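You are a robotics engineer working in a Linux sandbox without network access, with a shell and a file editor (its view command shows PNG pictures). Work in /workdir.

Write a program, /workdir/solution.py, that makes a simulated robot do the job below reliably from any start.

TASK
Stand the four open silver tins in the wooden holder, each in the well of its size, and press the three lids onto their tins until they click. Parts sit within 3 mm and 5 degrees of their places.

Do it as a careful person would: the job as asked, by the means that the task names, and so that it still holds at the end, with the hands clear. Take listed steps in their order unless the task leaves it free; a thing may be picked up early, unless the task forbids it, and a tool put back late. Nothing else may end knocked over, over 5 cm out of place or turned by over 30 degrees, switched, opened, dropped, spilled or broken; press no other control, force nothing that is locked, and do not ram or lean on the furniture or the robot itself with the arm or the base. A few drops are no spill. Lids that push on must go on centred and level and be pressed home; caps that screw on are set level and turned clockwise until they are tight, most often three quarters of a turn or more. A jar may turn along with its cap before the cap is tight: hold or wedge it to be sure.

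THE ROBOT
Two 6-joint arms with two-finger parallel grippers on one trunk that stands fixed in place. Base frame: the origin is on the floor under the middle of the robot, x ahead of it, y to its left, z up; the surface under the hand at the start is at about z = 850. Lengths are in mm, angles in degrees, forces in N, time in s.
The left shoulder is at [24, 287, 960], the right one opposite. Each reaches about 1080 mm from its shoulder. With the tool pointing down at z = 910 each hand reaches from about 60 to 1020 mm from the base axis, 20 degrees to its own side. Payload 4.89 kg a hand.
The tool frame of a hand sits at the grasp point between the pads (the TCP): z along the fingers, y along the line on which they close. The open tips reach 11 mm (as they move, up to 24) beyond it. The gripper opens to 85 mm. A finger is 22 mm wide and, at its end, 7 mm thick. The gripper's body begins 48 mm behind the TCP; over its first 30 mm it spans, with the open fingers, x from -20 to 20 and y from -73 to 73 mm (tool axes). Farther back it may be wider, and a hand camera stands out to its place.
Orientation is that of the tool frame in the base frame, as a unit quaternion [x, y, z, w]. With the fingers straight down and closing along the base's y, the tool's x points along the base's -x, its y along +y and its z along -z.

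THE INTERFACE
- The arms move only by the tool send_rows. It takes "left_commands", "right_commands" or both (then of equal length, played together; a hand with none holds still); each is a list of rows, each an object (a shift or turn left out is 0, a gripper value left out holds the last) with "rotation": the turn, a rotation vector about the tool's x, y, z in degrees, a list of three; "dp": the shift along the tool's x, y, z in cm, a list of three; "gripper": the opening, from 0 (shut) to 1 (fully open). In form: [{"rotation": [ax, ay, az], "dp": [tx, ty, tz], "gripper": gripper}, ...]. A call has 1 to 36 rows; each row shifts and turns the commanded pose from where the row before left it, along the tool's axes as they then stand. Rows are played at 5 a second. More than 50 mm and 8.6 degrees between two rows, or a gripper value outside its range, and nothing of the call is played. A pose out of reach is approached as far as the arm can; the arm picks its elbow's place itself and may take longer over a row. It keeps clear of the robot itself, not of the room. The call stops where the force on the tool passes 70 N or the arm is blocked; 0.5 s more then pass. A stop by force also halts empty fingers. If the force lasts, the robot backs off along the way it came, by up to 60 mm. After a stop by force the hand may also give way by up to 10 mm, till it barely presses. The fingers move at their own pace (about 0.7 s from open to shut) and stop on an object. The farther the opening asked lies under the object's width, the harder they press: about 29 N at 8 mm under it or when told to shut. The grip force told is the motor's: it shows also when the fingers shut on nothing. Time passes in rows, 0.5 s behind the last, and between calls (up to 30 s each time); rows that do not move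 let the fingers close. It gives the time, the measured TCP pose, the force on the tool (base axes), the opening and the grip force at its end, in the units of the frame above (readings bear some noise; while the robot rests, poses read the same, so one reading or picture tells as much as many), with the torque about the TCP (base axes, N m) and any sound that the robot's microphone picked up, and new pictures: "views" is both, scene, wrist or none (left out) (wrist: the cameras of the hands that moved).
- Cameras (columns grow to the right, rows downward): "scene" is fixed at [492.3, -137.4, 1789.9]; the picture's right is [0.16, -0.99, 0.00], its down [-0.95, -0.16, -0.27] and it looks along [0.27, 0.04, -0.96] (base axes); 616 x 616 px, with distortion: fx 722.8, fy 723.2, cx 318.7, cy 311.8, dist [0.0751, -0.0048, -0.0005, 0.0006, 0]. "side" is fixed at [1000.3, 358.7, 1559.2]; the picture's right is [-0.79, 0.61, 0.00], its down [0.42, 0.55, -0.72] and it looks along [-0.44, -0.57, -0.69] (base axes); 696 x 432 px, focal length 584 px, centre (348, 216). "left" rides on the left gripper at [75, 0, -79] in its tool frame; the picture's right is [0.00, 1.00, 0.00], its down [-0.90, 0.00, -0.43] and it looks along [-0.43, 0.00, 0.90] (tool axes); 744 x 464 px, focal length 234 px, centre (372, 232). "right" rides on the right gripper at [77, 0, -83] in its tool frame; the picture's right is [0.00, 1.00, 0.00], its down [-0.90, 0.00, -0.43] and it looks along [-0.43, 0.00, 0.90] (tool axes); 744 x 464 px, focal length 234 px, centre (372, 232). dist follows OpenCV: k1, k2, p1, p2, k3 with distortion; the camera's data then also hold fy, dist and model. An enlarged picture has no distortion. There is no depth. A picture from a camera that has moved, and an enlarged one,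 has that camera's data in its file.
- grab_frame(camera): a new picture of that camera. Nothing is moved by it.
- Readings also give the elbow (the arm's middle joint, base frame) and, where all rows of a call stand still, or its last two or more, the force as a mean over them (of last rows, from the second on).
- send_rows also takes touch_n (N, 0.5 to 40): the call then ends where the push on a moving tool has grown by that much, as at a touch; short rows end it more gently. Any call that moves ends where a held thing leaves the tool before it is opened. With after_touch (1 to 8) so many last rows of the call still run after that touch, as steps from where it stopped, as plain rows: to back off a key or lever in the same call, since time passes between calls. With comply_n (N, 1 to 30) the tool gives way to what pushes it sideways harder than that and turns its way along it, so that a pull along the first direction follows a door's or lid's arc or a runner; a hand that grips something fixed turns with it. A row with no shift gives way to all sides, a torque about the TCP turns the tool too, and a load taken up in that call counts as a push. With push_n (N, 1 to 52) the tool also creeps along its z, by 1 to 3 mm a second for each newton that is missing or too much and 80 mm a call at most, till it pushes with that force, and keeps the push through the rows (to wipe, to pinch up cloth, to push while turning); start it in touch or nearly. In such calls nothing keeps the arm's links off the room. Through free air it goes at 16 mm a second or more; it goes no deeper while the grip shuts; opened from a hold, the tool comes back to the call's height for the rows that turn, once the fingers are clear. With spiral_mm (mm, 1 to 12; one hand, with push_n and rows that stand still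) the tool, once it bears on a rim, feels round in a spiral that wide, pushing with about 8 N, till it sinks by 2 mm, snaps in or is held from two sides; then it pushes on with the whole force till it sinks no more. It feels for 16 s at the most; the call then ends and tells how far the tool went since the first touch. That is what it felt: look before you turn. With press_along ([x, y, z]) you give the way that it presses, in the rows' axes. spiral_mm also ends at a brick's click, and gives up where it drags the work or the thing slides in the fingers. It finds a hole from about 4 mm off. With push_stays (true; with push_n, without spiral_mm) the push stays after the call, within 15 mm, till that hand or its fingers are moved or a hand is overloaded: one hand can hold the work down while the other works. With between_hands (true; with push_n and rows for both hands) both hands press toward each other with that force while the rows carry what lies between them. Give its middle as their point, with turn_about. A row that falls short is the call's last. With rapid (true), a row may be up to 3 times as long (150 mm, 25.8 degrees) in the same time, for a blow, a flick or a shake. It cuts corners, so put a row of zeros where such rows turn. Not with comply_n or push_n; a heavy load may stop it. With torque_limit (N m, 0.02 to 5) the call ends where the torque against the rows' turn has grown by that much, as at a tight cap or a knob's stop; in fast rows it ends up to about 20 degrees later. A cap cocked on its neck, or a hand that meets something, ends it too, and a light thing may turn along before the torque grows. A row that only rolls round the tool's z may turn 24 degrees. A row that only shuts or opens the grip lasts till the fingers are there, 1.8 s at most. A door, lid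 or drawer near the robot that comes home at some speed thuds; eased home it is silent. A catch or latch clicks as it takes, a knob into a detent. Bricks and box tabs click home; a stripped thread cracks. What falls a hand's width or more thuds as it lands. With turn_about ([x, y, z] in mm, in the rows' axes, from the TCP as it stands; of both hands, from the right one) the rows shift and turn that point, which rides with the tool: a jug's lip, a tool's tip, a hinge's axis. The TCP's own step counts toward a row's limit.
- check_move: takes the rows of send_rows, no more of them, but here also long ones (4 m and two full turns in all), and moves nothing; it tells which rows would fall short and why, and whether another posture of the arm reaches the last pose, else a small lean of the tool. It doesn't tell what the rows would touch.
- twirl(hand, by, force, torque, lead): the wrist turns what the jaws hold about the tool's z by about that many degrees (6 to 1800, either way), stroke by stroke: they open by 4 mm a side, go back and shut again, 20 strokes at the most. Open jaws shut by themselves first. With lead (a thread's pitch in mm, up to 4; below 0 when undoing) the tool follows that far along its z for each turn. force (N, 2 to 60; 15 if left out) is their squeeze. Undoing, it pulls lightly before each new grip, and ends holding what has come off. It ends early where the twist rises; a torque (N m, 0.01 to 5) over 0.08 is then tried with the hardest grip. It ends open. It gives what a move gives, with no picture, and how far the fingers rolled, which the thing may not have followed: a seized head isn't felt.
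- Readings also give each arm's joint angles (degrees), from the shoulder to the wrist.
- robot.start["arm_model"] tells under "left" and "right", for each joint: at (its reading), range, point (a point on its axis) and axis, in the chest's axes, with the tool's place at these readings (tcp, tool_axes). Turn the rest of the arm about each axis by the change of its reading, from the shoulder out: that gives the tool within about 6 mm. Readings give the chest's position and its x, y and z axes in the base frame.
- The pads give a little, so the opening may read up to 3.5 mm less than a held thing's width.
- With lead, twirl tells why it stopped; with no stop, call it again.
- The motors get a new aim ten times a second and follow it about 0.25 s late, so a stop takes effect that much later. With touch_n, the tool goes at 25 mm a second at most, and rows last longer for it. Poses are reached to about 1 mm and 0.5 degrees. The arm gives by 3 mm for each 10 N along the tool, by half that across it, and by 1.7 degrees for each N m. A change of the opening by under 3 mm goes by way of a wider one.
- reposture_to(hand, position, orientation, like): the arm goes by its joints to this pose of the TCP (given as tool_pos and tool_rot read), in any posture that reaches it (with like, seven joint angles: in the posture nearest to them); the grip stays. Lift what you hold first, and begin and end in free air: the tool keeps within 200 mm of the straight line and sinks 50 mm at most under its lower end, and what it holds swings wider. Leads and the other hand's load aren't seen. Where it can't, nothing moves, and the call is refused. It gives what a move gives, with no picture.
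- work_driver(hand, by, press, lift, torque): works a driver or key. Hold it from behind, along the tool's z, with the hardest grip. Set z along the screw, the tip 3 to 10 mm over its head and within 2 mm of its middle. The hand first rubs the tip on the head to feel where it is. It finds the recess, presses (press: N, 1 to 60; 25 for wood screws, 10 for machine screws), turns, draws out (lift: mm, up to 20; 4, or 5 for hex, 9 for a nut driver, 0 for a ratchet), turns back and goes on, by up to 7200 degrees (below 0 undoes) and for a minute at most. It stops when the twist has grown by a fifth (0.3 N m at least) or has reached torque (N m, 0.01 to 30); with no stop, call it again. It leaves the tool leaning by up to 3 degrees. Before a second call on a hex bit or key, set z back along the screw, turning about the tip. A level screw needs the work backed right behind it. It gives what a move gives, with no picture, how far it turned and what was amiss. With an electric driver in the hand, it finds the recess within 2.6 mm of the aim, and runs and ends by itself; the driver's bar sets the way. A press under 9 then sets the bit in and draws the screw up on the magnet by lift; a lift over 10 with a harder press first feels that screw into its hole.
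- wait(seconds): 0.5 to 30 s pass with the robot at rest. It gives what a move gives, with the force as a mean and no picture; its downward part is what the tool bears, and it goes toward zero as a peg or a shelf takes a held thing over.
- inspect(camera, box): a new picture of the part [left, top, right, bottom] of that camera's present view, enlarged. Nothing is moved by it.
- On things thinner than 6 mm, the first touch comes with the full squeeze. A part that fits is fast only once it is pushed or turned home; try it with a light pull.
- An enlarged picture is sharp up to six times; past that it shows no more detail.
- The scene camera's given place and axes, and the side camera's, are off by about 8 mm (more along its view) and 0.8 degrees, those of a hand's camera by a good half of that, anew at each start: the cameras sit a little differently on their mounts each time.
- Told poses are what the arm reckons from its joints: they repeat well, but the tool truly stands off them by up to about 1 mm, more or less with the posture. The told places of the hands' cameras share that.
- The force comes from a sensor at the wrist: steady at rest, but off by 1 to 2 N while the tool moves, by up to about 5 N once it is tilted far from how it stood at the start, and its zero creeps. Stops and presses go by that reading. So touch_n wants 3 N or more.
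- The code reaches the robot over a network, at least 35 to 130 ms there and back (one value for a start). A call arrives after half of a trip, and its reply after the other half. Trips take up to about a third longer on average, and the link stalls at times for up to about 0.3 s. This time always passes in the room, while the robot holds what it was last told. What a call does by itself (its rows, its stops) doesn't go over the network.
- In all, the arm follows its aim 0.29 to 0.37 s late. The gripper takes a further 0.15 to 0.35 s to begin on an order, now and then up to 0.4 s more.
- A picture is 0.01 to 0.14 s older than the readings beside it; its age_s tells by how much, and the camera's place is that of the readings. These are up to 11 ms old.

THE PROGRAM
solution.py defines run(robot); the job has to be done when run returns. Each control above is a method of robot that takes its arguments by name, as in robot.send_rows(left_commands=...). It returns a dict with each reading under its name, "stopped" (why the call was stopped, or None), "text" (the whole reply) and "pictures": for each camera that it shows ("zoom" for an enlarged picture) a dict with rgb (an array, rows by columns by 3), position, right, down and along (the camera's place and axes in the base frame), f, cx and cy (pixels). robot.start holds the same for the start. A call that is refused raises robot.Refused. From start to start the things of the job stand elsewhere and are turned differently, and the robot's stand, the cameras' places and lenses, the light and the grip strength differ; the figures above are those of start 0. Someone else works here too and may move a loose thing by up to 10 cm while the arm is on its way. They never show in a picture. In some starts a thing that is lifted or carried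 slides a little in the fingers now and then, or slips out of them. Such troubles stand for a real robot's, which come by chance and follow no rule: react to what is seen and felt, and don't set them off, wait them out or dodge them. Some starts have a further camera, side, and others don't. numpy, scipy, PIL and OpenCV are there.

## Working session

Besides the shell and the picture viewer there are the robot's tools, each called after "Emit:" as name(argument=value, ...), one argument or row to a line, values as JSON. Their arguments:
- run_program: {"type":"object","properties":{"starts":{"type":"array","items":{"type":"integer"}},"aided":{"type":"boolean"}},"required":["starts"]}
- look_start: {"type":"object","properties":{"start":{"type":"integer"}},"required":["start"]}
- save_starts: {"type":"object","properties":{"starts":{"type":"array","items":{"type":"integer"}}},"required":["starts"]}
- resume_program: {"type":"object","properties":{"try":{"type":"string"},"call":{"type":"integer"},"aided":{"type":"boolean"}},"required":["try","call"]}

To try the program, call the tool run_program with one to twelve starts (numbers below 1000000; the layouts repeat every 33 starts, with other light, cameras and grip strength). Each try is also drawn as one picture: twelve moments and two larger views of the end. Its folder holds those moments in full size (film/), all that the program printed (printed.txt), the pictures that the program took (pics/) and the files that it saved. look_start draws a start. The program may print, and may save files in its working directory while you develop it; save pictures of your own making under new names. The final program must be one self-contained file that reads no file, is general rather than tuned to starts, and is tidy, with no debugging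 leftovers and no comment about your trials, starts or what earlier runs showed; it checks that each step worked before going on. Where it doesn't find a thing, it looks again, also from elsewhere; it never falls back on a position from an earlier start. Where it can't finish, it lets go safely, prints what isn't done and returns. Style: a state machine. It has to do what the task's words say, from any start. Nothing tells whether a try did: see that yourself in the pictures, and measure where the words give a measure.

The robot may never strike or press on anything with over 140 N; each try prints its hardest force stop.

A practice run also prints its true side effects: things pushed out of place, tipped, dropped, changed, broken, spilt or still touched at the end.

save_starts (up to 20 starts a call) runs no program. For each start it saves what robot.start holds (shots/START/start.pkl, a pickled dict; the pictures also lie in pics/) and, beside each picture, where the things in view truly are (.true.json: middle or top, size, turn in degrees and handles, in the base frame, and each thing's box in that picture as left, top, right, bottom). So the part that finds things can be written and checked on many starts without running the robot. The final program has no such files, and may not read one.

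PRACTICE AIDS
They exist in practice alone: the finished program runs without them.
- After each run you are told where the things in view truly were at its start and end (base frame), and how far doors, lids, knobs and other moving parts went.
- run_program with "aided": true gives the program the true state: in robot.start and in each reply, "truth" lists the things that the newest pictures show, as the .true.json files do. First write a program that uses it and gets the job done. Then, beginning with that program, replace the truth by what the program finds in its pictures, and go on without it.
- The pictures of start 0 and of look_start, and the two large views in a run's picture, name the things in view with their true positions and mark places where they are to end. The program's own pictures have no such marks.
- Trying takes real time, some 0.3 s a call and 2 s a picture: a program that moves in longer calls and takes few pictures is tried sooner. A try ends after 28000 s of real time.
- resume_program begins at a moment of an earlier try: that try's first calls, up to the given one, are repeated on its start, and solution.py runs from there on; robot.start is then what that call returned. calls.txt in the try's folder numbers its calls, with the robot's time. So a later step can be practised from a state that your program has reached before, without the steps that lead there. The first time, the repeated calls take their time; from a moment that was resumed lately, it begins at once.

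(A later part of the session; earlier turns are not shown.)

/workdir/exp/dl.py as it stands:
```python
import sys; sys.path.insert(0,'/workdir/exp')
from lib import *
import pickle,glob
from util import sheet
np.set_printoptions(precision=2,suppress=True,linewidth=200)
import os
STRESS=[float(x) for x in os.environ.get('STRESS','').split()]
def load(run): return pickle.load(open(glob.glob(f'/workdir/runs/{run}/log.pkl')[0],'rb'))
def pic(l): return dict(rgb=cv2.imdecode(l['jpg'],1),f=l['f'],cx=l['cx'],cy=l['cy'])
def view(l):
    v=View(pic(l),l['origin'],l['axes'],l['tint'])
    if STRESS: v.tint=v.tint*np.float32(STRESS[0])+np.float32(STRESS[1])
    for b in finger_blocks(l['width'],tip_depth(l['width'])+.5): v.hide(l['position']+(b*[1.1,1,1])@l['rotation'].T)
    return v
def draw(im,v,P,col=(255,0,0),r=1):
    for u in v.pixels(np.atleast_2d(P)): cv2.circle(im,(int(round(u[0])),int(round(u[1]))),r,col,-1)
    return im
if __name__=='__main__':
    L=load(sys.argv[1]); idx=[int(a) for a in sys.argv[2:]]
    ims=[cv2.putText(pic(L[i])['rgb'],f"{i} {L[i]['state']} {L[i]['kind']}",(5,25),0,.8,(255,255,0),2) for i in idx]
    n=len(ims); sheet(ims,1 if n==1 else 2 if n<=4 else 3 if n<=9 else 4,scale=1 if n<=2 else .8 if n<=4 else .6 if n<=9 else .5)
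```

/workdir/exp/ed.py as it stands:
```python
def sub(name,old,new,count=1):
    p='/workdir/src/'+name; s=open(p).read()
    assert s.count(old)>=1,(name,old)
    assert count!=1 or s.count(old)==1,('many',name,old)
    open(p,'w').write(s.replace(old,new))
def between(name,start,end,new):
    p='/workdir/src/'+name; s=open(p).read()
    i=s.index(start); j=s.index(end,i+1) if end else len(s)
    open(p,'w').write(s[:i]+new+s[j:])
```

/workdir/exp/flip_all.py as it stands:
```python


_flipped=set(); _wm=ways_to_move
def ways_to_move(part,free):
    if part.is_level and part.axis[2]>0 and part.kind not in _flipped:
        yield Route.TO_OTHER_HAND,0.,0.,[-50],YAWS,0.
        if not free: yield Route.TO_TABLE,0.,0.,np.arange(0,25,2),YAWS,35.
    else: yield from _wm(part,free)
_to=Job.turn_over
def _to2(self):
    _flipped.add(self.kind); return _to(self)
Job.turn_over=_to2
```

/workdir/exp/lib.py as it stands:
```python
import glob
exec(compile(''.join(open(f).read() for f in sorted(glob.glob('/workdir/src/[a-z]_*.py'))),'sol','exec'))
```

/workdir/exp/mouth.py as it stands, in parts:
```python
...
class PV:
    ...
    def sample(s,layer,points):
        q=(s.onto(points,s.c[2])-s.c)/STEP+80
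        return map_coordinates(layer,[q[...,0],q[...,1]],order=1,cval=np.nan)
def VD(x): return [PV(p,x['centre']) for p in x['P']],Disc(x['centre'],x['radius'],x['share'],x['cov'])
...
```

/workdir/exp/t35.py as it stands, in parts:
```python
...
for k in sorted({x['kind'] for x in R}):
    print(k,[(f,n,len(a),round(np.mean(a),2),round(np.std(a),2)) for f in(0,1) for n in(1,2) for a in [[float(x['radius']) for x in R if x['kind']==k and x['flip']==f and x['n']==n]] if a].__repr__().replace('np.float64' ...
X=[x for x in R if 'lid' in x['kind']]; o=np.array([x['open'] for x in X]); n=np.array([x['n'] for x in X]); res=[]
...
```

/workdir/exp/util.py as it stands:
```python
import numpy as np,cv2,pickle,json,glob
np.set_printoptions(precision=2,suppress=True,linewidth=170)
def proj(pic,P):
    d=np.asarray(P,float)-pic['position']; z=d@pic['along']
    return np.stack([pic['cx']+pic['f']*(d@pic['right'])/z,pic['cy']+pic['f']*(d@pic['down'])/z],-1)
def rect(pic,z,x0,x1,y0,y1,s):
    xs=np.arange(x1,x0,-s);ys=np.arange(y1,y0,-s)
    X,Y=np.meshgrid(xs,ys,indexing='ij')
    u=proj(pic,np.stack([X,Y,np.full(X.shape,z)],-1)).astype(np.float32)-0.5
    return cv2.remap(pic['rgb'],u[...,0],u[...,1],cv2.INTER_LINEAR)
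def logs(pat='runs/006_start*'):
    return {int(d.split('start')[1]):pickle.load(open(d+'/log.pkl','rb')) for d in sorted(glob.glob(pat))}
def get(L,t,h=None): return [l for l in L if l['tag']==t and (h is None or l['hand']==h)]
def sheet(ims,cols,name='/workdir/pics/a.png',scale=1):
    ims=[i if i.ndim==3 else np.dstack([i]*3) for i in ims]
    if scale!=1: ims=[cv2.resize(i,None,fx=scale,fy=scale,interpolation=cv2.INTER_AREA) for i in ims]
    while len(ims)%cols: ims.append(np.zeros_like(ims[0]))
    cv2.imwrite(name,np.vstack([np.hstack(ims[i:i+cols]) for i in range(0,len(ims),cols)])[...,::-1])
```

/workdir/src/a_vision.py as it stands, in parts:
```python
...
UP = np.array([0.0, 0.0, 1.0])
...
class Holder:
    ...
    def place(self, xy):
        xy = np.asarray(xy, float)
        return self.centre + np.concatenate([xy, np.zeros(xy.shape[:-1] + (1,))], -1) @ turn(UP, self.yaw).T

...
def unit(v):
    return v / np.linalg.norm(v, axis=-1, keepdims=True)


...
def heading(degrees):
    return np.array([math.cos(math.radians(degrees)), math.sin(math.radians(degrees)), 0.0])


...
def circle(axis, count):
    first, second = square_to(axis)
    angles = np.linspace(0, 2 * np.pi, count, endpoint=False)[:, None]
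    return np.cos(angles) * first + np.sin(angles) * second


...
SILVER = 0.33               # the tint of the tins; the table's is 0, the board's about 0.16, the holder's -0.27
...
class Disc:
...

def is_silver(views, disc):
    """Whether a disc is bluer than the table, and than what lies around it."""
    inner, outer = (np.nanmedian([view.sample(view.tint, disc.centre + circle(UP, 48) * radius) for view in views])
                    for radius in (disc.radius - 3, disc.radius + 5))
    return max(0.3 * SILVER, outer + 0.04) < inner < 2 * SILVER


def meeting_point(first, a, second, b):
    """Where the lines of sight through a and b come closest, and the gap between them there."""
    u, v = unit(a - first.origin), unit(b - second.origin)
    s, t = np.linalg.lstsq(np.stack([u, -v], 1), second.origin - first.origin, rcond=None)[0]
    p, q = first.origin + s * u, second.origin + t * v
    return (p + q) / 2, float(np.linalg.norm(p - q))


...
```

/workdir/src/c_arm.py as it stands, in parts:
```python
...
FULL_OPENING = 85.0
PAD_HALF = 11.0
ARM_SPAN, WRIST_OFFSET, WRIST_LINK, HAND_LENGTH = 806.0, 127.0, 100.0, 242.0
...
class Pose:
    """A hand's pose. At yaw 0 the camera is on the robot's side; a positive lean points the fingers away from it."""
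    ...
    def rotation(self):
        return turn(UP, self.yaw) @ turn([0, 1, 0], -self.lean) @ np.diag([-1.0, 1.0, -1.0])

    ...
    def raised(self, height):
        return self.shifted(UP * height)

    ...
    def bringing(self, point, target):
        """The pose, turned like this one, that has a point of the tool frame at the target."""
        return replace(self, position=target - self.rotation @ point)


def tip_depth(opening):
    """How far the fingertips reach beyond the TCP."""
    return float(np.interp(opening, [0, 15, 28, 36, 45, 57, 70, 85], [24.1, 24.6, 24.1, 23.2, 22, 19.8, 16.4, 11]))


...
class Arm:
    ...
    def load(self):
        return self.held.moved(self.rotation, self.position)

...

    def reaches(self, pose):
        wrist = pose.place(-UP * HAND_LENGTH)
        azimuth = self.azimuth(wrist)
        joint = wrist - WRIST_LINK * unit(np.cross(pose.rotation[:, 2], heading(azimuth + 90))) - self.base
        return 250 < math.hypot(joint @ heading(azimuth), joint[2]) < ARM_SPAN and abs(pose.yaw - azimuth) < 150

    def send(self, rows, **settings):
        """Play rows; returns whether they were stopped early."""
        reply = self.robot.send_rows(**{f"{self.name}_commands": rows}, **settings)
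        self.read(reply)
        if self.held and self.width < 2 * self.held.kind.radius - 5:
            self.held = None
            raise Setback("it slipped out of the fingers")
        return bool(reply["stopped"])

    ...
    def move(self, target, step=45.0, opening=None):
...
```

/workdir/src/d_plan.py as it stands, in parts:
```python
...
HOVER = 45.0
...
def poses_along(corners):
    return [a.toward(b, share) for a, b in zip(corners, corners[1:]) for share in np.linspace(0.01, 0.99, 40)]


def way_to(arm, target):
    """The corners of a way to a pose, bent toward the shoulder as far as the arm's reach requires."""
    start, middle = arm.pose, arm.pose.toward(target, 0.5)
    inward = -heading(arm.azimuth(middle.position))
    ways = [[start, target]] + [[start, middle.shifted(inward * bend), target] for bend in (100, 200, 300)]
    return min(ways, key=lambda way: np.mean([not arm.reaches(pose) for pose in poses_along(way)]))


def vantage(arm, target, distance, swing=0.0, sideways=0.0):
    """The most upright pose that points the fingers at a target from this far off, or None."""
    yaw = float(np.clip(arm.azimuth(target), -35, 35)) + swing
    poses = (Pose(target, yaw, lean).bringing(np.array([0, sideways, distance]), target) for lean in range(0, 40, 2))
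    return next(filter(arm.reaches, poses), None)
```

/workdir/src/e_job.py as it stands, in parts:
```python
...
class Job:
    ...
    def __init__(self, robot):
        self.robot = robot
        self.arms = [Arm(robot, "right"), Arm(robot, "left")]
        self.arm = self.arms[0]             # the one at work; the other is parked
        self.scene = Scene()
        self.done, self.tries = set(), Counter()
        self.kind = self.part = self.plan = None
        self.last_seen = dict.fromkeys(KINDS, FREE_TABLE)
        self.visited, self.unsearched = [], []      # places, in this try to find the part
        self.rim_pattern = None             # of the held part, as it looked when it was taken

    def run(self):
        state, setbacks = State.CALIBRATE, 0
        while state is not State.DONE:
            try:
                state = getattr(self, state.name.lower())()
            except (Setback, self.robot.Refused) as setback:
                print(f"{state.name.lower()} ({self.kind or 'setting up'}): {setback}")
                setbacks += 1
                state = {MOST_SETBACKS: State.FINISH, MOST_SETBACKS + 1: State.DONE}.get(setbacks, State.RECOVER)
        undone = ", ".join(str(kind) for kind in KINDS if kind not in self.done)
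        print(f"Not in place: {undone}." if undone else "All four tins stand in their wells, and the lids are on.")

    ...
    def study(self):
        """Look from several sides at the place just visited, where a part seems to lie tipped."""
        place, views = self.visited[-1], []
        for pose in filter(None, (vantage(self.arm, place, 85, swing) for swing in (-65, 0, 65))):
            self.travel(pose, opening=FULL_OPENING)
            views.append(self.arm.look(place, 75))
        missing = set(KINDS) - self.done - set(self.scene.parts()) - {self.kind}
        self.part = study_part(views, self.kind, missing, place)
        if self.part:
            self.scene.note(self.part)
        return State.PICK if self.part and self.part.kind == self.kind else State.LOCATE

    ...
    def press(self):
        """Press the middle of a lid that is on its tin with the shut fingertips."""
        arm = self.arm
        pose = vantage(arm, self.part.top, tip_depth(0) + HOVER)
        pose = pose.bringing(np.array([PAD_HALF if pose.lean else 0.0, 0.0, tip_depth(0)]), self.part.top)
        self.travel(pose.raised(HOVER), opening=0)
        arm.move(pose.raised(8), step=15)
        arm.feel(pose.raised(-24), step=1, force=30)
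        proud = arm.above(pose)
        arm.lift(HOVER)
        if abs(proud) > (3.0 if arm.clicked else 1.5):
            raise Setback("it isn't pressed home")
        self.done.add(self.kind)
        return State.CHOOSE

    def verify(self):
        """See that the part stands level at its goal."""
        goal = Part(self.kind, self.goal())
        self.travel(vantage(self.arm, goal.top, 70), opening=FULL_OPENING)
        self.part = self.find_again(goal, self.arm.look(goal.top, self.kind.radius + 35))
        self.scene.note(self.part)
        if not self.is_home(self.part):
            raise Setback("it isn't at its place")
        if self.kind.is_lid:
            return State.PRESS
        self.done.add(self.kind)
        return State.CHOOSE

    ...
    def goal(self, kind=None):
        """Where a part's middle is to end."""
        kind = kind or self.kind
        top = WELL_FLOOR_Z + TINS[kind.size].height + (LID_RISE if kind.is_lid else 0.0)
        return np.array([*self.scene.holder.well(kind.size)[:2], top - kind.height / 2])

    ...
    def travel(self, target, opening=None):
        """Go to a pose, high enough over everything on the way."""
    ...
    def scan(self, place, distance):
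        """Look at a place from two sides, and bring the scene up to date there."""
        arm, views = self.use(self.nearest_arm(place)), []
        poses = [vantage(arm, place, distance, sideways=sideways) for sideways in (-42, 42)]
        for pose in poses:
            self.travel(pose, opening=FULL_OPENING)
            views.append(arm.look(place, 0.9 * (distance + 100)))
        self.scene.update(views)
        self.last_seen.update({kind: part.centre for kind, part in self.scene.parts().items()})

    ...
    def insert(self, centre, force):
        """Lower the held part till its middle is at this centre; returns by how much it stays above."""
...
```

View /workdir/pics/a.png

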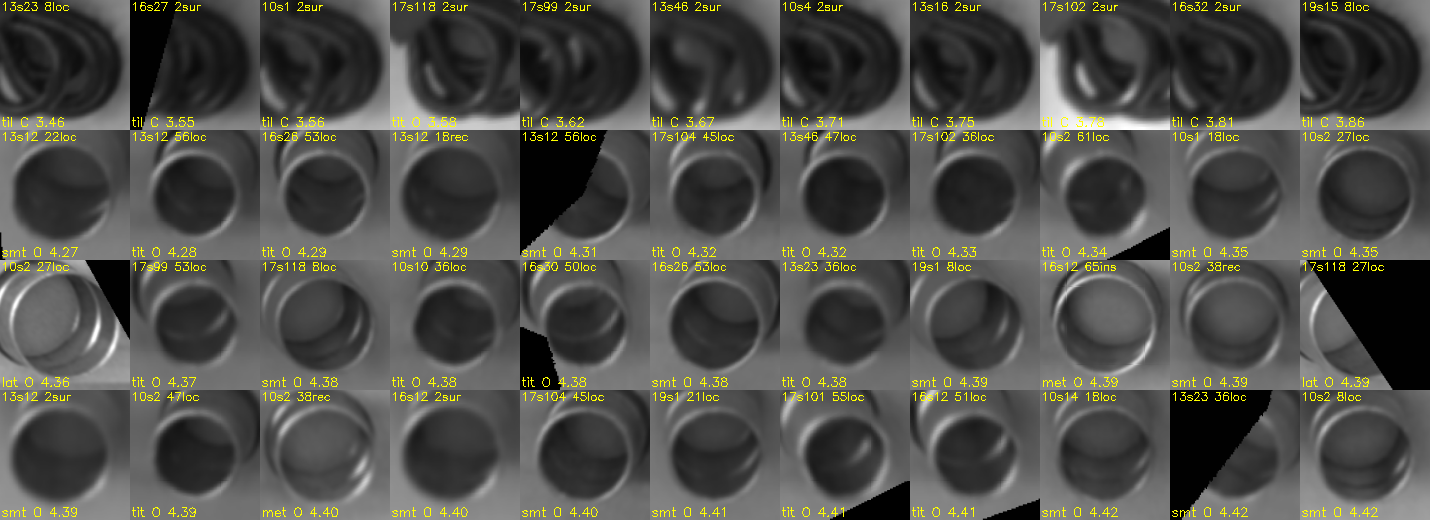

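```bash
cd /workdir && cat > exp/t38.py <<'E'
from mouth import *
for x in R:
    V,d=VD(x)
    a=np.concatenate([v.sample(v.light,d.centre+circle(UP,48)[:,None]*(d.radius-np.array([1,3,5,7]))[None,:,None]).ravel() for v in V])
    x['lt']=np.nanpercentile(a,75)
X=sorted([x for x in R if len(x['P'])==2],key=lambda x:x['lt'])[:70]
out=[]
for r in sorted({x['run'] for x in X}):
    L=load(r)
    for k,x in enumerate(X):
        if x['run']==r:
            V=[view(L[x['i']]),view(L[x['i']+1])]; d=Disc(x['centre'],x['radius'],1,1)
            rings=d.centre+circle(UP,48)[:,None]*(d.radius-np.array([1,3,5,7]))[None,:,None]
            out.append((k,round(float(np.nanpercentile([v.sample(v.light,rings)-np.nanmedian(v.light) for v in V],75)),2)))
print([v for k,v in sorted(out)])
E
python3 exp/t38.py
```

```text
[-1.36, -1.32, -1.33, -1.33, -1.37, -1.44, -1.32, -1.37, -1.2, -1.35, -1.38, -0.67, -0.38, -0.63, -0.61, -0.32, -0.48, -0.67, -0.5, -0.49, -0.48, -0.57, -0.55, -0.46, -0.5, -0.44, -0.42, -0.53, -0.44, -0.5, -0.23, -0.32, -0.52, -0.61, -0.39, -0.29, -0.61, -0.42, -0.44, -0.43, -0.42, -0.5, -0.37, -0.53, -0.5, -0.49, -0.48, -0.47, -0.36, -0.43, -0.26, -0.48, -0.57, -0.63, -0.45, -0.28, -0.48, -0.45, -0.46, -0.39, -0.46, -0.38, -0.49, -0.17, -0.47, -0.55, -0.48, -0.48, -0.46, -0.45]
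```

```bash
cd /workdir && cat > /tmp/e2.py <<'E'
import sys; sys.path.insert(0,'exp')
from ed import *
between('a_vision.py','def is_silver','def meeting_point','''def is_silver(views, disc):
    """Whether a disc is bluer than the table and than what lies around it, and isn't black."""
    inner, outer = (np.nanmedian([view.sample(view.tint, disc.centre + circle(UP, 48) * radius) for view in views])
                    for radius in (disc.radius - 3, disc.radius + 5))
    rings = disc.centre + circle(UP, 48)[:, None] * (disc.radius - np.arange(1, 8, 2))[None, :, None]
    light = np.nanpercentile([view.sample(view.light, rings) - np.nanmedian(view.light) for view in views], 75)
    return max(0.3 * SILVER, outer + 0.04) < inner < 2 * SILVER and light > -1.0


''')
between('c_arm.py','    def reaches','    def send','''    def stretch(self, pose):
        """How far a pose puts the wrist's first joint from the shoulder."""
        wrist = pose.place(-UP * HAND_LENGTH)
        azimuth = self.azimuth(wrist)
        joint = wrist - WRIST_LINK * unit(np.cross(pose.rotation[:, 2], heading(azimuth + 90))) - self.base
        return math.hypot(joint @ heading(azimuth), joint[2])

    def reaches(self, pose):
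        twist = pose.yaw - self.azimuth(pose.place(-UP * HAND_LENGTH))
        return 250 < self.stretch(pose) < ARM_SPAN and abs(twist) < 150

''')
sub('d_plan.py','''    return min(ways, key=lambda way: np.mean([not arm.reaches(pose) for pose in poses_along(way)]))
''','''    enough = max(ARM_SPAN, arm.stretch(start), arm.stretch(target)) + 2
    return min(ways, key=lambda way: max(enough, *map(arm.stretch, poses_along(way))))
''')
between('d_plan.py','def vantage',None,'''def vantage(arm, target, point, swing=0.0):
    """The most upright pose that has a point of the tool frame at the target; None if the arm reaches none."""
    yaw = float(np.clip(arm.azimuth(target), -35, 35)) + swing
    poses = (Pose(target, yaw, lean).bringing(np.array(point), target) for lean in range(0, 40, 2))
    return next(filter(arm.reaches, poses), None)
''')
J='e_job.py'
sub(J,"vantage(self.arm, place, 85, swing)","vantage(self.arm, place, 85 * UP, swing)")
sub(J,"vantage(self.arm, goal.top, 70)","vantage(self.arm, goal.top, 70 * UP)")
sub(J,'''        poses = [vantage(arm, place, distance, sideways=sideways) for sideways in (-42, 42)]
        for pose in poses:
            self.travel(pose, opening=FULL_OPENING)
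''','''        for sideways in (-42, 42):
            self.travel(vantage(arm, place, [0, sideways, distance]), opening=FULL_OPENING)
''')
between(J,'        arm = self.arm\n        pose = vantage(arm, self.part.top','        arm.move(pose.raised(8), step=15)','''        arm, over_lid = self.arm, self.part.top + UP * HOVER
        hover = vantage(arm, over_lid, [PAD_HALF, 0, tip_depth(0)])     # leaning, they press with their near edge
        if hover and not hover.lean:
            hover = hover.bringing(UP * tip_depth(0), over_lid)
        self.travel(hover, opening=0)
        pose = hover.raised(-HOVER)
''')
sub(J,"except (Setback, self.robot.Refused) as setback:","except (Setback, ValueError, self.robot.Refused) as setback:")
E
python3 /tmp/e2.py && grep -n "vantage" src/*.py && awk 'length>120' src/[a-z]_*.py; ./build.sh dev exp/flip_all.py
```

```text
src/d_plan.py:221:def vantage(arm, target, point, swing=0.0):
src/e_job.py:115:        for pose in filter(None, (vantage(self.arm, place, 85 * UP, swing) for swing in (-65, 0, 65))):
src/e_job.py:219:        hover = vantage(arm, over_lid, [PAD_HALF, 0, tip_depth(0)])     # leaning, they press with their near edge
src/e_job.py:236:        self.travel(vantage(self.arm, goal.top, 70 * UP), opening=FULL_OPENING)
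src/e_job.py:335:            self.travel(vantage(arm, place, [0, sideways, distance]), opening=FULL_OPENING)
1577 solution.py
```

Emit:
run_program(
  starts=[1,7,15],
)

```text
start 1: the program ran to its end; ended at 1660 s after 777 calls; force stops 0; side effects: none; picture: runs/020_start1/film.png
truly, at the start (base frame, mm): tiny silver tin middle [786.0, -108.0, 873.0], turned -91.0 degrees; small silver tin middle [927.0, -87.0, 873.0], turned -107.0 degrees; silver disc tin middle [837.0, -128.0, 871.0], turned -90.0 degrees; large silver tin middle [894.0, -248.0, 874.0], turned 97.0 degrees; tiny silver lid middle [740.0, -5.0, 855.0], turned -90.0 degrees; small silver lid middle [727.0, 43.0, 855.0], turned 5.0 degrees; large silver lid middle [754.0, 118.0, 855.0], turned -85.0 degrees; pick-up magnet middle [740.0, 220.0, 872.0], turned -90.0 degrees; kitchen scale tare button middle [764.0, 295.0, 869.0], slid to -0.0 (shut 0.0, open 2.0); glass bowl middle [799.0, -334.0, 890.0], turned -90.0 degrees; small binder clip jaw middle [798.0, -339.0, 874.0], turned to -0.0 degrees (shut 0.0, open 38.0); small binder clip middle [798.0, -338.0, 872.0], turned -109.0 degrees; small binder clip lever middle [802.0, -344.0, 879.0], turned to -0.0 degrees (shut 0.0, open 160.0); small binder clip jaw middle [819.0, -347.0, 879.0], turned to -0.0 degrees (shut 0.0, open 38.0); cell tester test button middle [790.0, 494.0, 876.0], slid to -0.0 (shut 0.0, open 5.0); kitchen scale middle [850.0, 350.0, 859.0], turned -90.0 degrees
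truly, at the end (base frame, mm): tiny silver tin middle [840.0, 131.0, 874.0], turned 10.0 degrees; small silver tin middle [839.0, 59.0, 874.0], turned 23.0 degrees; silver disc tin middle [911.0, 130.0, 873.0], turned 2.0 degrees; large silver tin middle [910.0, 60.0, 876.0], turned 25.0 degrees; tiny silver lid middle [840.0, 131.0, 881.0], turned -88.0 degrees; small silver lid middle [550.0, 1.0, 864.0], turned 105.0 degrees; large silver lid middle [561.0, 0.0, 855.0], turned -74.0 degrees; cell tester middle [769.0, 525.0, 862.0], turned -90.0 degrees; kitchen scale tare button middle [764.0, 295.0, 869.0], slid to -0.0 (shut 0.0, open 2.0); cell tester test button middle [790.0, 494.0, 876.0], slid to -0.0 (shut 0.0, open 5.0); glass bowl middle [799.0, -334.0, 890.0], turned -90.0 degrees; pick-up magnet middle [740.0, 220.0, 872.0], turned -90.0 degrees
truly, parts that move: kitchen scale tare button slides from 0 (shut) to 2 (open) mm: -0 at the start, -0 to -0 on the way, -0 at the end; small binder clip jaw turns from 0 (shut) to 38 (open) degrees: -0 at the start, -0 to -0 on the way, -0 at the end; small binder clip lever turns from 0 (shut) to 160 (open) degrees: -0 at the start, -0 to -0 on the way, -0 at the end; small binder clip jaw turns from 0 (shut) to 38 (open) degrees: -0 at the start, -0 to -0 on the way, -0 at the end; cell tester test button slides from 0 (shut) to 5 (open) mm: -0 at the start, -0 to -0 on the way, -0 at the end; bend of the ribbon cable turns from -80 (shut) to 80 (open) degrees: 0 at the start, 0 to 0 on the way, 0 at the end; small binder clip lever turns from 0 (shut) to 160 (open) degrees: -0 at the start, -0 to -0 on the way, -0 at the end; small binder clip lever turns from 0 (shut) to 160 (open) degrees: -0 at the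 start, -0 to -0 on the way, -0 at the end
set_down (small lid): it slipped out of the fingers
search (small lid): it can't be found
turn_over (tiny lid): it slipped out of the fingers
search (small lid): it can't be found
Not in place: large lid, small lid. t 1659.7

start 7: the program ran to its end; ended at 1447 s after 703 calls; force stops 0; side effects: none; picture: runs/020_start7/film.png
truly, at the start (base frame, mm): tiny silver tin middle [659.0, -216.0, 873.0], turned 16.0 degrees; small silver tin middle [820.0, -165.0, 873.0], turned -90.0 degrees; silver disc tin middle [722.0, -144.0, 871.0], turned -127.0 degrees; large silver tin middle [785.0, -265.0, 874.0], turned -90.0 degrees; tiny silver lid middle [640.0, -55.0, 855.0], turned -90.0 degrees; small silver lid middle [625.0, 19.0, 855.0], turned 18.0 degrees; large silver lid middle [644.0, 98.0, 855.0], turned -94.0 degrees; glass bowl middle [699.0, -384.0, 890.0], turned -90.0 degrees; small binder clip jaw middle [698.0, -389.0, 874.0], turned to -0.0 degrees (shut 0.0, open 38.0); small binder clip middle [698.0, -389.0, 872.0], turned -109.0 degrees; small binder clip jaw middle [719.0, -398.0, 879.0], turned to -0.0 degrees (shut 0.0, open 38.0); small binder clip middle [719.0, -398.0, 877.0], turned 77.0 degrees; pick-up magnet middle [640.0, 170.0, 872.0], turned -90.0 degrees; kitchen scale tare button middle [664.0, 245.0, 869.0], slid to -0.0 (shut 0.0, open 2.0); plywood base board middle [819.0, -245.0, 856.0], turned -85.0 degrees; kitchen scale middle [750.0, 300.0, 859.0], turned -90.0 degrees
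truly, at the end (base frame, mm): tiny silver tin middle [740.0, 81.0, 874.0], turned 47.0 degrees; small silver tin middle [740.0, 9.0, 874.0], turned 10.0 degrees; silver disc tin middle [811.0, 82.0, 873.0], turned -87.0 degrees; large silver tin middle [812.0, 10.0, 876.0], turned 2.0 degrees; tiny silver lid middle [740.0, 81.0, 881.0], turned 179.0 degrees; small silver lid middle [740.0, 9.0, 881.0], turned -2.0 degrees; large silver lid middle [812.0, 10.0, 884.0], turned 147.0 degrees; cell tester middle [669.0, 475.0, 862.0], turned -90.0 degrees; cell tester test button middle [690.0, 444.0, 876.0], slid to -0.0 (shut 0.0, open 5.0); glass bowl middle [699.0, -384.0, 890.0], turned -90.0 degrees; small binder clip lever middle [702.0, -394.0, 879.0], turned to -0.0 degrees (shut 0.0, open 160.0); small binder clip jaw middle [698.0, -389.0, 874.0], turned to -0.0 degrees (shut 0.0, open 38.0); small binder clip middle [698.0, -389.0, 872.0], turned -109.0 degrees; aa battery middle [637.0, 600.0, 857.0], turned -82.0 degrees; small binder clip jaw middle [719.0, -398.0, 879.0], turned to -0.0 degrees (shut 0.0, open 38.0); small binder clip middle [719.0, -398.0, 877.0], turned 77.0 degrees
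truly, parts that move: small binder clip jaw turns from 0 (shut) to 38 (open) degrees: -0 at the start, -0 to -0 on the way, -0 at the end; small binder clip jaw turns from 0 (shut) to 38 (open) degrees: -0 at the start, -0 to -0 on the way, -0 at the end; kitchen scale tare button slides from 0 (shut) to 2 (open) mm: -0 at the start, -0 to -0 on the way, -0 at the end; cell tester test button slides from 0 (shut) to 5 (open) mm: -0 at the start, -0 to -0 on the way, -0 at the end; bend of the ribbon cable turns from -80 (shut) to 80 (open) degrees: 0 at the start, 0 to 0 on the way, 0 at the end; small binder clip lever turns from 0 (shut) to 160 (open) degrees: -0 at the start, -0 to -0 on the way, -0 at the end; small binder clip jaw turns from 0 (shut) to 38 (open) degrees: -0 at the start, -0 to -0 on the way, -0 at the end; small binder clip lever turns from 0 (shut) to 160 (open) degrees: -0 at the start, -0 to -0 on the way, -0 at the end
pick (medium tin): the medium tin isn't where it was expected
cap (large lid): it doesn't go onto its tin
All four tins stand in their wells, and the lids are on. t 1447.2

start 15: the program ran to its end; ended at 1307 s after 676 calls; force stops 0; side effects: none; picture: runs/020_start15/film.png
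truly, at the start (base frame, mm): tiny silver tin middle [752.0, -277.0, 873.0], turned 86.0 degrees; small silver tin middle [920.0, -215.0, 873.0], turned -90.0 degrees; silver disc tin middle [837.0, -228.0, 871.0], turned -90.0 degrees; large silver tin middle [920.0, -363.0, 874.0], turned -5.0 degrees; tiny silver lid middle [730.0, -100.0, 855.0], turned -87.0 degrees; small silver lid middle [819.0, 113.0, 855.0], turned 127.0 degrees; large silver lid middle [756.0, 30.0, 855.0], turned -89.0 degrees; pick-up magnet middle [740.0, 120.0, 872.0], turned -90.0 degrees; kitchen scale tare button middle [764.0, 195.0, 869.0], slid to -0.0 (shut 0.0, open 2.0); cell tester test button middle [790.0, 394.0, 876.0], slid to -0.0 (shut 0.0, open 5.0); kitchen scale middle [850.0, 250.0, 859.0], turned -90.0 degrees; cell tester spring contact middle [736.0, 455.0, 869.0], slid to -0.0 (shut 0.0, open 1.0); cell tester middle [769.0, 425.0, 862.0], turned -90.0 degrees; glass bowl middle [799.0, -434.0, 890.0], turned -90.0 degrees; small binder clip jaw middle [798.0, -439.0, 874.0], turned to -0.0 degrees (shut 0.0, open 38.0)
truly, at the end (base frame, mm): tiny silver tin middle [840.0, 31.0, 874.0], turned 68.0 degrees; small silver tin middle [840.0, -41.0, 874.0], turned -179.0 degrees; silver disc tin middle [911.0, 30.0, 873.0], turned 119.0 degrees; large silver tin middle [912.0, -41.0, 876.0], turned -77.0 degrees; tiny silver lid middle [840.0, 31.0, 881.0], turned -88.0 degrees; small silver lid middle [840.0, -41.0, 881.0], turned -83.0 degrees; large silver lid middle [912.0, -41.0, 884.0], turned -108.0 degrees; aa battery middle [737.0, 550.0, 857.0], turned -82.0 degrees; cell tester middle [769.0, 425.0, 862.0], turned -90.0 degrees; glass bowl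 middle [799.0, -434.0, 890.0], turned -90.0 degrees; cell tester test button middle [790.0, 394.0, 876.0], slid to -0.0 (shut 0.0, open 5.0); small binder clip jaw middle [798.0, -439.0, 874.0], turned to -0.0 degrees (shut 0.0, open 38.0); small binder clip lever middle [802.0, -444.0, 879.0], turned to -0.0 degrees (shut 0.0, open 160.0); aa battery middle [772.0, 555.0, 857.0], turned -95.0 degrees
truly, parts that move: kitchen scale tare button slides from 0 (shut) to 2 (open) mm: -0 at the start, -0 to -0 on the way, -0 at the end; cell tester test button slides from 0 (shut) to 5 (open) mm: -0 at the start, -0 to -0 on the way, -0 at the end; cell tester spring contact slides from 0 (shut) to 1 (open) mm: -0 at the start, -0 to -0 on the way, -0 at the end; small binder clip jaw turns from 0 (shut) to 38 (open) degrees: -0 at the start, -0 to -0 on the way, -0 at the end; small binder clip lever turns from 0 (shut) to 160 (open) degrees: -0 at the start, -0 to -0 on the way, -0 at the end; small binder clip jaw turns from 0 (shut) to 38 (open) degrees: -0 at the start, -0 to -0 on the way, -0 at the end; small binder clip jaw turns from 0 (shut) to 38 (open) degrees: -0 at the start, -0 to -0 on the way, -0 at the end; blue binder clip lever turns from 0 (shut) to 160 (open) degrees: -0 at the start, -0 to -0 on the way, -0 at the end
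pick (small lid): the small lid isn't where it was expected
All four tins stand in their wells, and the lids are on. t 1307.1
```

```bash
cd /workdir && for s in 1 7 15; do echo "--- $s"; grep -n '^== \(turn_over\|seat\|cap\|press\|study\)\|^[a-zA-Z]' runs/020_start$s/dev.txt | cut -c1-60 | sed 's/ t=.*//; s/^[0-9]*://; s/== //' | tr '\n' ';'; echo; done; grep -n "slipped" runs/020_start1/dev.txt; sed "s/np.float64//g; s/array//g; s/  */ /g" runs/020_start1/dev.txt | awk '/turn_over small lid/{c++} c>=1' | cut -c1-330 | sed "s/('[a-z]* tin', \[[^)]*), //g" | head -90
```

```text
--- 1
turn_over large tin;turn_over large tin;seat large tin;turn_over medium tin;turn_over medium tin;seat medium tin;turn_over small tin;turn_over small tin;seat small tin;turn_over tiny tin;turn_over tiny tin;seat tiny tin;turn_over large lid;turn_over large lid;turn_over small lid;turn_over small lid;set_down (small lid): it slipped out of the fingers;search (small lid): it can't be found;turn_over tiny lid;turn_over tiny lid;turn_over (tiny lid): it slipped out of the fingers;turn_over tiny lid;cap tiny lid;press tiny lid;search (small lid): it can't be found;Not in place: large lid, small lid.;
--- 7
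turn_over large tin;turn_over large tin;seat large tin;turn_over medium tin;turn_over medium tin;pick (medium tin): the medium tin isn't where it was exp;turn_over small tin;turn_over small tin;seat small tin;turn_over tiny tin;turn_over tiny tin;seat tiny tin;seat medium tin;turn_over large lid;cap large lid;cap (large lid): it doesn't go onto its tin;turn_over large lid;turn_over small lid;turn_over small lid;cap small lid;press small lid;turn_over tiny lid;turn_over tiny lid;cap tiny lid;press tiny lid;cap large lid;press large lid;All four tins stand in their wells, and the lids are on.;
--- 15
turn_over large tin;turn_over large tin;seat large tin;turn_over medium tin;turn_over medium tin;seat medium tin;turn_over small tin;turn_over small tin;seat small tin;turn_over tiny tin;turn_over tiny tin;seat tiny tin;turn_over large lid;turn_over large lid;turn_over small lid;turn_over small lid;pick (small lid): the small lid isn't where it was expec;turn_over tiny lid;turn_over tiny lid;cap tiny lid;press tiny lid;cap large lid;press large lid;cap small lid;press small lid;All four tins stand in their wells, and the lids are on.;
377:set_down (small lid): it slipped out of the fingers
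495:turn_over (tiny lid): it slipped out of the fingers
== turn_over small lid t=951.0 n=459
 look 82 right [ 560.5 -149.9 1265.2]
 disc (([-0.3, -0.3, 0. ]), 'r 18.14/17.80 sh 0.83', ([ 560.7, -150. , 1205.8]))
 handover [ 560.7 -150. 1200.8] tilt 179.7
 call 467 right {'touch_n': 4.0} [560.6, -149.9, 1220.9] F [0.4, 1.2, 2.0] w 51.5 []
 call 468 right {} [560.5, -149.9, 1221.0] F [0.1, 1.5, 2.0] w 36.1 []
 call 469 left {} [552.1, -142.6, 1180.4] F [0.6, -2.1, -3.4] w 47.6 []
== set_down small lid t=983.1 n=472
 call 476 right {'touch_n': 4.0} [535.9, 123.7, 872.7] F [-0.3, -0.2, 2.1] w 36.1 stopped in row 11 (right hand): the force on the tool change []
 call 477 right {} [536.0, 123.6, 872.7] F [-0.5, -0.6, 1.1] w 44.8 []
== choose small lid t=996.9 n=478
== locate small lid t=996.9 n=478
 look 83 left [548.9 162.7 992.1]
 look 84 left [522.8 84. 992.6]
 scene [('large lid', [560, -1, 854], 0, 0.0), ('small lid', [535, 125, 855], 180, 2.6), ('tiny lid', [738, -4, 855], 0, 0.7)] n 31 bowls [[798.0, -334.0]]
== pick small lid t=1007.2 n=484
 plan [534.7 124.6 855. ] tilt 180 brg -180 ('left', ([545.8, 120.6, 875.3]), -20, -50, ([547.1, 120. , 875.3]), -20, -50, 'TO_OTHER_HAND', 9.9)
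 look 85 left [546.1 120.2 920.1]
 disc (([ 1.5, -1. , 0. ]), 'r 17.73/17.80 sh 1.00', ([536.3, 123.7, 860. ]))
 call 489 left {'touch_n': 4.0} [547.4, 119.7, 876.4] F [0.5, 0.2, 0.2] w 46.5 []
 call 490 left {} [547.4, 119.7, 876.5] F [0.2, 0.2, 0.3] w 36.4 []
== turn_over small lid t=1018.4 n=490
 look 86 right [ 558.6 -148.6 1264.7]
 disc (([-2.3, -1.6, 0. ]), 'r 18.46/17.20 sh 0.53', ([ 558.1, -150.7, 1206.2]))
 handover [ 560.4 -149.1 1201.2] tilt 0.6
 call 498 right {'touch_n': 4.0} [560.6, -149.5, 1220.9] F [-0.5, -0.5, 1.6] w 52.9 []
 call 499 right {} [560.5, -149.4, 1221.1] F [-1.8, 0.0, 1.5] w 36.1 []
 call 500 left {} [551.6, -142.5, 1179.7] F [1.1, -1.9, -2.6] w 48.4 []
== set_down small lid t=1050.8 n=503
 call 504 right {} [539.7, 75.9, 1005.9] F [-1.6, -0.7, 2.0] w 0.0 thud stopped in row 14 (right hand): the held thing left the tool []
set_down (small lid): it slipped out of the fingers
== recover small lid t=1054.2 n=504
 look 87 left [ 555.9 115.3 1061.9]
 look 88 left [ 523.3 37.1 1062. ]
 scene [('large lid', [558, 1, 855], 180, 2.4), ('tiny lid', [738, -4, 855], 0, 0.7)] n 30 bowls [[798.0, -334.0]]
== choose small lid t=1062.7 n=509
== locate small lid t=1062.7 n=509
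 look 89 right [ 963.2 -210.3 1018.4]
 look 90 right [ 971.2 -293.2 1023.4]
 scene [('large lid', [558, 1, 855], 180, 2.4), ('tiny lid', [738, -4, 855], 0, 0.7)] n 37 bowls [[798.0, -334.0]]
== locate small lid t=1082.3 n=514
 look 91 right [1017.8 -440.9 1005.5]
 look 92 right [1004.8 -523.6 1008.1]
 scene [('large lid', [558, 1, 855], 180, 2.4), ('tiny lid', [738, -4, 855], 0, 0.7)] n 38 bowls [[798.0, -334.0]]
== locate small lid t=1095.6 n=518
== search small lid t=1095.6 n=518
 look 93 left [ 548.8 163.9 1081.3]
 look 94 left [ 521. 85.2 1082.5]
 scene [('large lid', [558, 1, 855], 180, 2.7), ('tiny lid', [738, -4, 855], 0, 0.7)] n 39 bowls [[798.0, -334.0]]
== locate small lid t=1111.0 n=523
== search small lid t=1111.0 n=523
 look 95 right [ 783.5 -147.4 1081.2]
 look 96 right [ 795.8 -231.9 1082.9]
 scene [('large lid', [558, 1, 855], 180, 2.7), ('tiny lid', [739, -6, 855], 0, 3.5)] n 44 bowls [[800.0, -334.0]]
== locate small lid t=1121.1 n=528
 look 97 right [ 978.5 -409.9 1044. ]
 look 98 right [ 967.9 -493.1 1045.4]
 scene [('large lid', [558, 1, 855], 180, 2.7), ('tiny lid', [739, -6, 855], 0, 3.5)] n 36 bowls [[800.0, -334.0]]
== locate small lid t=1130.7 n=532
== search small lid t=1130.7 n=532
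 look 99 left [ 799. 171.3 1081.1]
 look 100 left [ 781.2 88.8 1082.1]
 holder (([874.3, 96.9, 872. ]), (0.01))
 scene [('large lid', [558, 1, 855], 180, 2.7), ('tiny lid', [738, -4, 855], 0, 0.8)] n 34 bowls [[800.0, -334.0]]
== locate small lid t=1148.2 n=537
== search small lid t=1148.2 n=537
 look 101 left [ 580.3 37.9 1083.2]
 look 102 left [ 539.7 -37.8 1081.7]
 scene [('large lid', [559, 0, 855], 0, 1.2), ('tiny lid', [738, -4, 855], 0, 0.8)] n 34 bowls [[800.0, -334.0]]
== locate small lid t=1156.4 n=541
== search small lid t=1156.4 n=541
 look 103 right [ 642.8 -287.5 1082.1]
 look 104 right [ 636.8 -372.2 1082. ]
 scene [('large lid', [559, 0, 855], 0, 1.2), ('tiny lid', [738, -4, 855], 0, 0.8)] n 34 bowls [[798.0, -334.0]]
== locate small lid t=1165.6 n=546
== search small lid t=1165.6 n=546
 look 105 left [ 637.6 371.6 1082.5]
 look 106 left [ 642.4 288.1 1082.6]
 scene [('large lid', [559, 0, 855], 0, 1.2), ('tiny lid', [738, -4, 855], 0, 0.8)] n 31 bowls [[798.0, -334.0]]
== locate small lid t=1173.7 n=551
== search small lid t=1173.7 n=551
 look 107 right [ 884.6 -238.8 1082.5]
 look 108 right [ 893. -322.5 1081.1]
 scene [('large lid', [559, 0, 855], 0, 1.2), ('tiny lid', [738, -4, 855], 0, 0.8)] n 33 bowls [[798.0, -334.0], [1030.0, -60.0]]
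== locate small lid t=1183.8 n=556
== search small lid t=1183.8 n=556
 look 109 right [ 834.4 22.8 1077.6]
 look 110 right [ 870.4 -55.4 1076.7]
 holder (([874.5, 96. , 872. ]), (-0.32))
 scene [('large lid', [559, 0, 855], 0, 1.2), ('tiny lid', [738, -4, 855], 0, 0.8)] n 40 bowls [[1030.0, -60.0], [798.0, -334.0]]
```

```bash
cd /workdir && python3 exp/dl.py 020_start1 87 88 93 101; grep -n "large lid" runs/020_start1/dev.txt | grep -v scene | sed -n 12,60p | cut -c1-100 | head -30
```

```text
325:== turn_over large lid t=885.5 n=428
332:== set_down large lid t=917.7 n=441
335:== choose large lid t=931.0 n=447
522:== locate large lid t=1407.4 n=654
526:== pick large lid t=1412.9 n=659
530:== pick large lid t=1417.3 n=662
534:== pick large lid t=1427.5 n=667
538:== pick large lid t=1437.8 n=672
542:== pick large lid t=1448.2 n=677
546:== pick large lid t=1458.7 n=682
550:== choose large lid t=1469.0 n=687
647:Not in place: large lid, small lid.
```

View /workdir/pics/a.png

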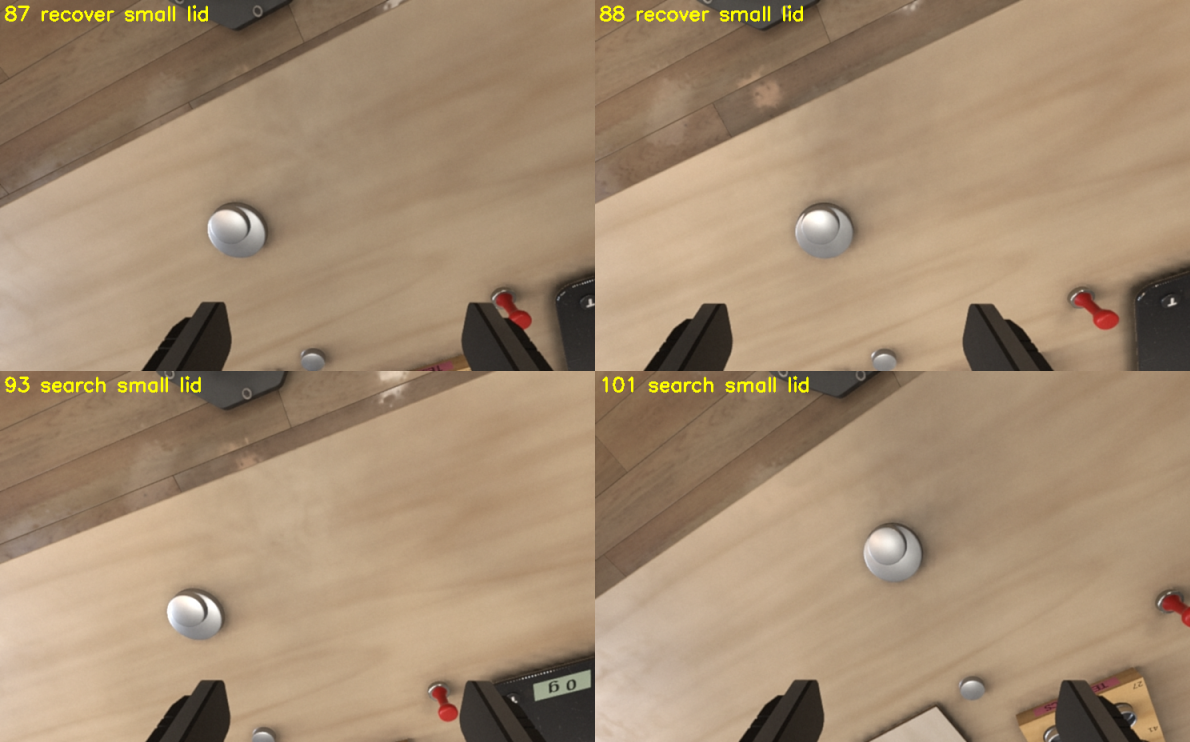

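```bash
cd /workdir && ls -d runs/01[0367]_* | wc -l; for r in runs/01[0367]_*; do grep -B1 "slipped out" $r/dev.txt | grep "call" | sed "s/np.float64//g; s/  */ /g" | cut -c1-130 | sed "s|^|${r#runs/} |"; done; echo; cat runs/01[0367]_*/dev.txt | grep -v '^ \|^==' | sed 's/([a-z ]*)//; s/ t [0-9.]*$//' | cut -c1-70 | sort | uniq -c | sort -rn | head -30
```

```text
48
010_start2  call 119 right {} [720.9, 52.6, 941.2] F [-0.3, 0.4, 0.6] w 0.0 stopped in row 11 (right hand): the held thing left the tool []
010_start6  call 52 right {} [561.7, -0.4, 932.7] F [-0.7, -0.2, -1.4] w 0.0 stopped in row 14 (right hand): the held thing left the tool []
013_start12  call 248 left {} [770.4, -62.3, 933.8] F [-0.5, -1.9, 0.7] w 0.0 stopped in row 4 (left hand): the held thing left the tool; []
013_start19  call 141 left {} [667.8, 108.1, 940.7] F [-1.1, -1.1, 1.7] w 0.0 stopped in row 7 (left hand): the held thing left the tool; []
013_start46  call 202 left {} [837.9, 113.2, 945.9] F [-0.1, 0.2, -0.9] w 0.0 stopped in row 9 (left hand): the held thing left the tool; []
016_start0  call 142 left {} [774.6, 21.6, 961.6] F [1.8, -0.4, -0.5] w 0.0 stopped in row 10 (left hand): the held thing left the tool; []
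016_start32  call 51 left {} [559.4, 1.4, 958.4] F [-0.1, 0.2, 0.0] w 0.0 stopped in row 6 (left hand): the held thing left the tool; []
017_start100  call 191 left {} [828.1, 116.1, 953.4] F [0.6, -1.8, -0.4] w 0.0 stopped in row 7 (left hand): the held thing left the tool; []
017_start118  call 95 right {} [795.1, 140.7, 962.2] F [0.6, 0.4, -0.5] w 0.0 stopped in row 10 (right hand): the held thing left the tool []

     45 All four tins stand in their wells, and the lids are on.
     12 seat : the holder isn't where it was
      8 pick : the medium tin isn't where it was expected
      8 cap : it doesn't go onto its tin
      7 seat : it slipped out of the fingers
      6 search : it can't be found
      6 pick : the fingers hold something 0 mm wide
      3 pick : the tiny tin isn't where it was expected
      3 pick : the large tin isn't where it was expected
      3 cap : it slipped out of the fingers
      2 verify : it isn't at its place
      2 set_down : it slipped out of the fingers
      2 pick : the small tin isn't where it was expected
      1 turn_over : the fingers met something on the way down
      1 recover : the left arm was stopped on its way
      1 pick : the tiny lid isn't where it was expected
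      1 pick : the large lid isn't where it was expected
      1 Not in place: tiny lid.
      1 Not in place: large tin, medium tin, small tin, tiny tin, large lid, s
      1 Not in place: large lid.
```

```bash
cd /workdir && sed "s/np.float64//g; s/array//g; s/  */ /g" runs/020_start7/dev.txt | awk '/turn_over large lid/{c++} c==1' | sed "s/('[a-z]* tin', \[[^)]*), //g" | cut -c1-200 | head -60
```

```text
== turn_over large lid t=800.0 n=392
 look 76 right [ 559.9 -150.1 1263.7]
 disc (([0.3, 0.8, 0. ]), 'r 28.32/28.00 sh 0.82', ([ 560.6, -148.9, 1205.9]))
 handover [ 560.6 -148.9 1200.9] tilt 179.5
 call 400 right {'touch_n': 4.0} [560.7, -148.6, 1217.7] F [0.4, -0.4, 0.7] w 72.4 []
 call 401 right {} [560.7, -148.6, 1217.9] F [0.6, -0.1, 0.7] w 56.4 []
 call 402 left {} [553.7, -143.3, 1182.2] F [-4.5, 0.1, -1.9] w 68.0 []
== set_down large lid t=831.8 n=405
 call 409 right {'touch_n': 4.0} [511.0, -5.4, 871.7] F [0.5, -0.1, 2.1] w 56.4 stopped in row 11 (right hand): the force on the tool change []
 call 410 right {} [511.0, -5.4, 871.7] F [0.3, 0.1, 0.9] w 65.2 []
== choose large lid t=845.1 n=411
== locate large lid t=845.1 n=411
 look 77 right [489.6 30.7 995.3]
 look 78 right [531.7 -42. 994.5]
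 scene [('large lid', [511, -6, 855], 0, 7.5), ('small lid', [624, 19, 855], 0, 0.1), ('tiny lid', [639, -54, 855], 0, 0.1)] n 38 bowls [[698.0, -384.0], [932.0, -110.0]]
== pick large lid t=850.8 n=416
 plan [510.9 -5.6 855. ] tilt 0 brg 0 ('right', ([510.9, -5.6, 871.8]), 30, 0, ([810.9, 10.4, 900.3]), 20, 0, 'TO_GOAL', 5.8)
 look 79 right [510.5 -5.9 917.2]
 disc (([-0.2, -0.1, 0. ]), 'r 28.20/27.40 sh 0.94', ([510.8, -5.7, 860. ]))
 call 421 right {'touch_n': 4.0} [510.9, -5.9, 871.4] F [0.3, 0.1, 1.1] w 67.3 []
 call 422 right {} [510.9, -6.0, 871.6] F [0.3, 0.3, 1.0] w 56.4 []
 look 80 right [510.9 -6. 871.6]
== cap large lid t=862.1 n=423
 look 81 right [811.4 10.1 944.6]
 grip zero 0.77 [(0.0, 0.77, [0.0, 0.0]), (-6.0, 0.49, [-4.5, 6.0]), (6.0, 0.53, [-4.5, 2.0])]
 look 82 right [811.4 10.1 944.6]
 disc (([-0.4, 0.4, 0. ]), 'r 26.68/26.60 sh 0.94', ([810.5, 10.8, 887.5]))
 call 430 right {'touch_n': 4.0} [810.2, 11.1, 909.1] F [0.3, -0.1, 2.1] w 56.4 stopped in row 7 (right hand): the force on the tool changed []
 call 431 right {'touch_n': 9} [810.6, 11.2, 907.3] F [0.3, -0.1, 2.6] w 56.0 stopped in row 9 (right hand): the force on the tool changed []
 call 432 right {'push_n': 8, 'spiral_mm': 4} [810.2, 12.1, 906.8] F [2.5, -0.6, 8.0] w 56.0 [[-0.2, 0.6, -0.5]]
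cap (large lid): it doesn't go onto its tin
== recover large lid t=894.2 n=432
== set_down large lid t=895.8 n=433
 call 438 right {'touch_n': 4.0} [510.1, -6.0, 870.3] F [0.5, -0.5, 1.0] w 56.0 stopped in row 10 (right hand): the force on the tool change []
 call 439 right {} [510.1, -6.0, 870.3] F [0.5, -0.6, 0.5] w 65.2 []
== survey large lid t=910.3 n=440
 look 83 right [ 783.1 -148.5 1103.7]
 look 84 right [ 796.3 -231.1 1102.3]
 holder (([776.8, 47.7, 872. ]), (-0.03))
 scene [('large lid', [510, -6, 854], 0, 0.0), ('small lid', [624, 19, 855], 0, 0.1), ('tiny lid', [639, -54, 855], 0, 0.1)] n 40 bowls [[698.0, -384.0], [934.0, -108.0]]
 look 85 left [ 798.3 170.3 1101. ]
 look 86 left [ 781. 88.8 1102.1]
 holder (([773.6, 44.5, 872. ]), (0.14))
 scene [('large lid', [510, -6, 854], 0, 0.0), ('small lid', [624, 19, 855], 0, 0.1), ('tiny lid', [639, -55, 855], 0, 0.1)] n 34 bowls [[932.0, -110.0], [698.0, -384.0]]
 look 87 left [ 580. 37.1 1102.5]
 look 88 left [ 539.6 -36.6 1101.7]
 scene [('large lid', [509, -5, 855], 180, 2.2), ('small lid', [624, 19, 855], 0, 0.9), ('tiny lid', [638, -54, 855], 0, 0.7)] n 39 bowls [[932.0, -110.0], [698.0, -384.0]]
== choose large lid t=934.8 n=454
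== locate large lid t=934.8 n=454
 look 89 left [531.4 30.9 995.7]
 look 90 left [486.9 -41.1 995.5]
 scene [('large lid', [509, -5, 855], 180, 2.2), ('small lid', [624, 19, 855], 0, 0.9), ('tiny lid', [638, -54, 855], 0, 0.7)] n 39 bowls [[932.0, -110.0], [698.0, -384.0]]
== pick large lid t=940.2 n=458
 plan [509.4 -5.3 855. ] tilt 180 brg -180 ('right', ([517.4, -0.6, 873.2]), 30, -50, ([518. , -1.4, 873.2]), 30, -50, 'TO_OTHER_HAND', 9.9)
 look 91 right [517.4 -0.9 918. ]
 disc (([ 0.9, -0.6, 0. ]), 'r 27.89/28.00 sh 1.00', ([510.3, -5.8, 860. ]))
 call 464 right {'touch_n': 4.0} [518.7, -1.5, 873.4] F [0.2, -1.5, 2.6] w 67.3 []
 call 465 right {} [518.9, -1.5, 873.6] F [0.3, -1.7, 2.5] w 56.4 []
```

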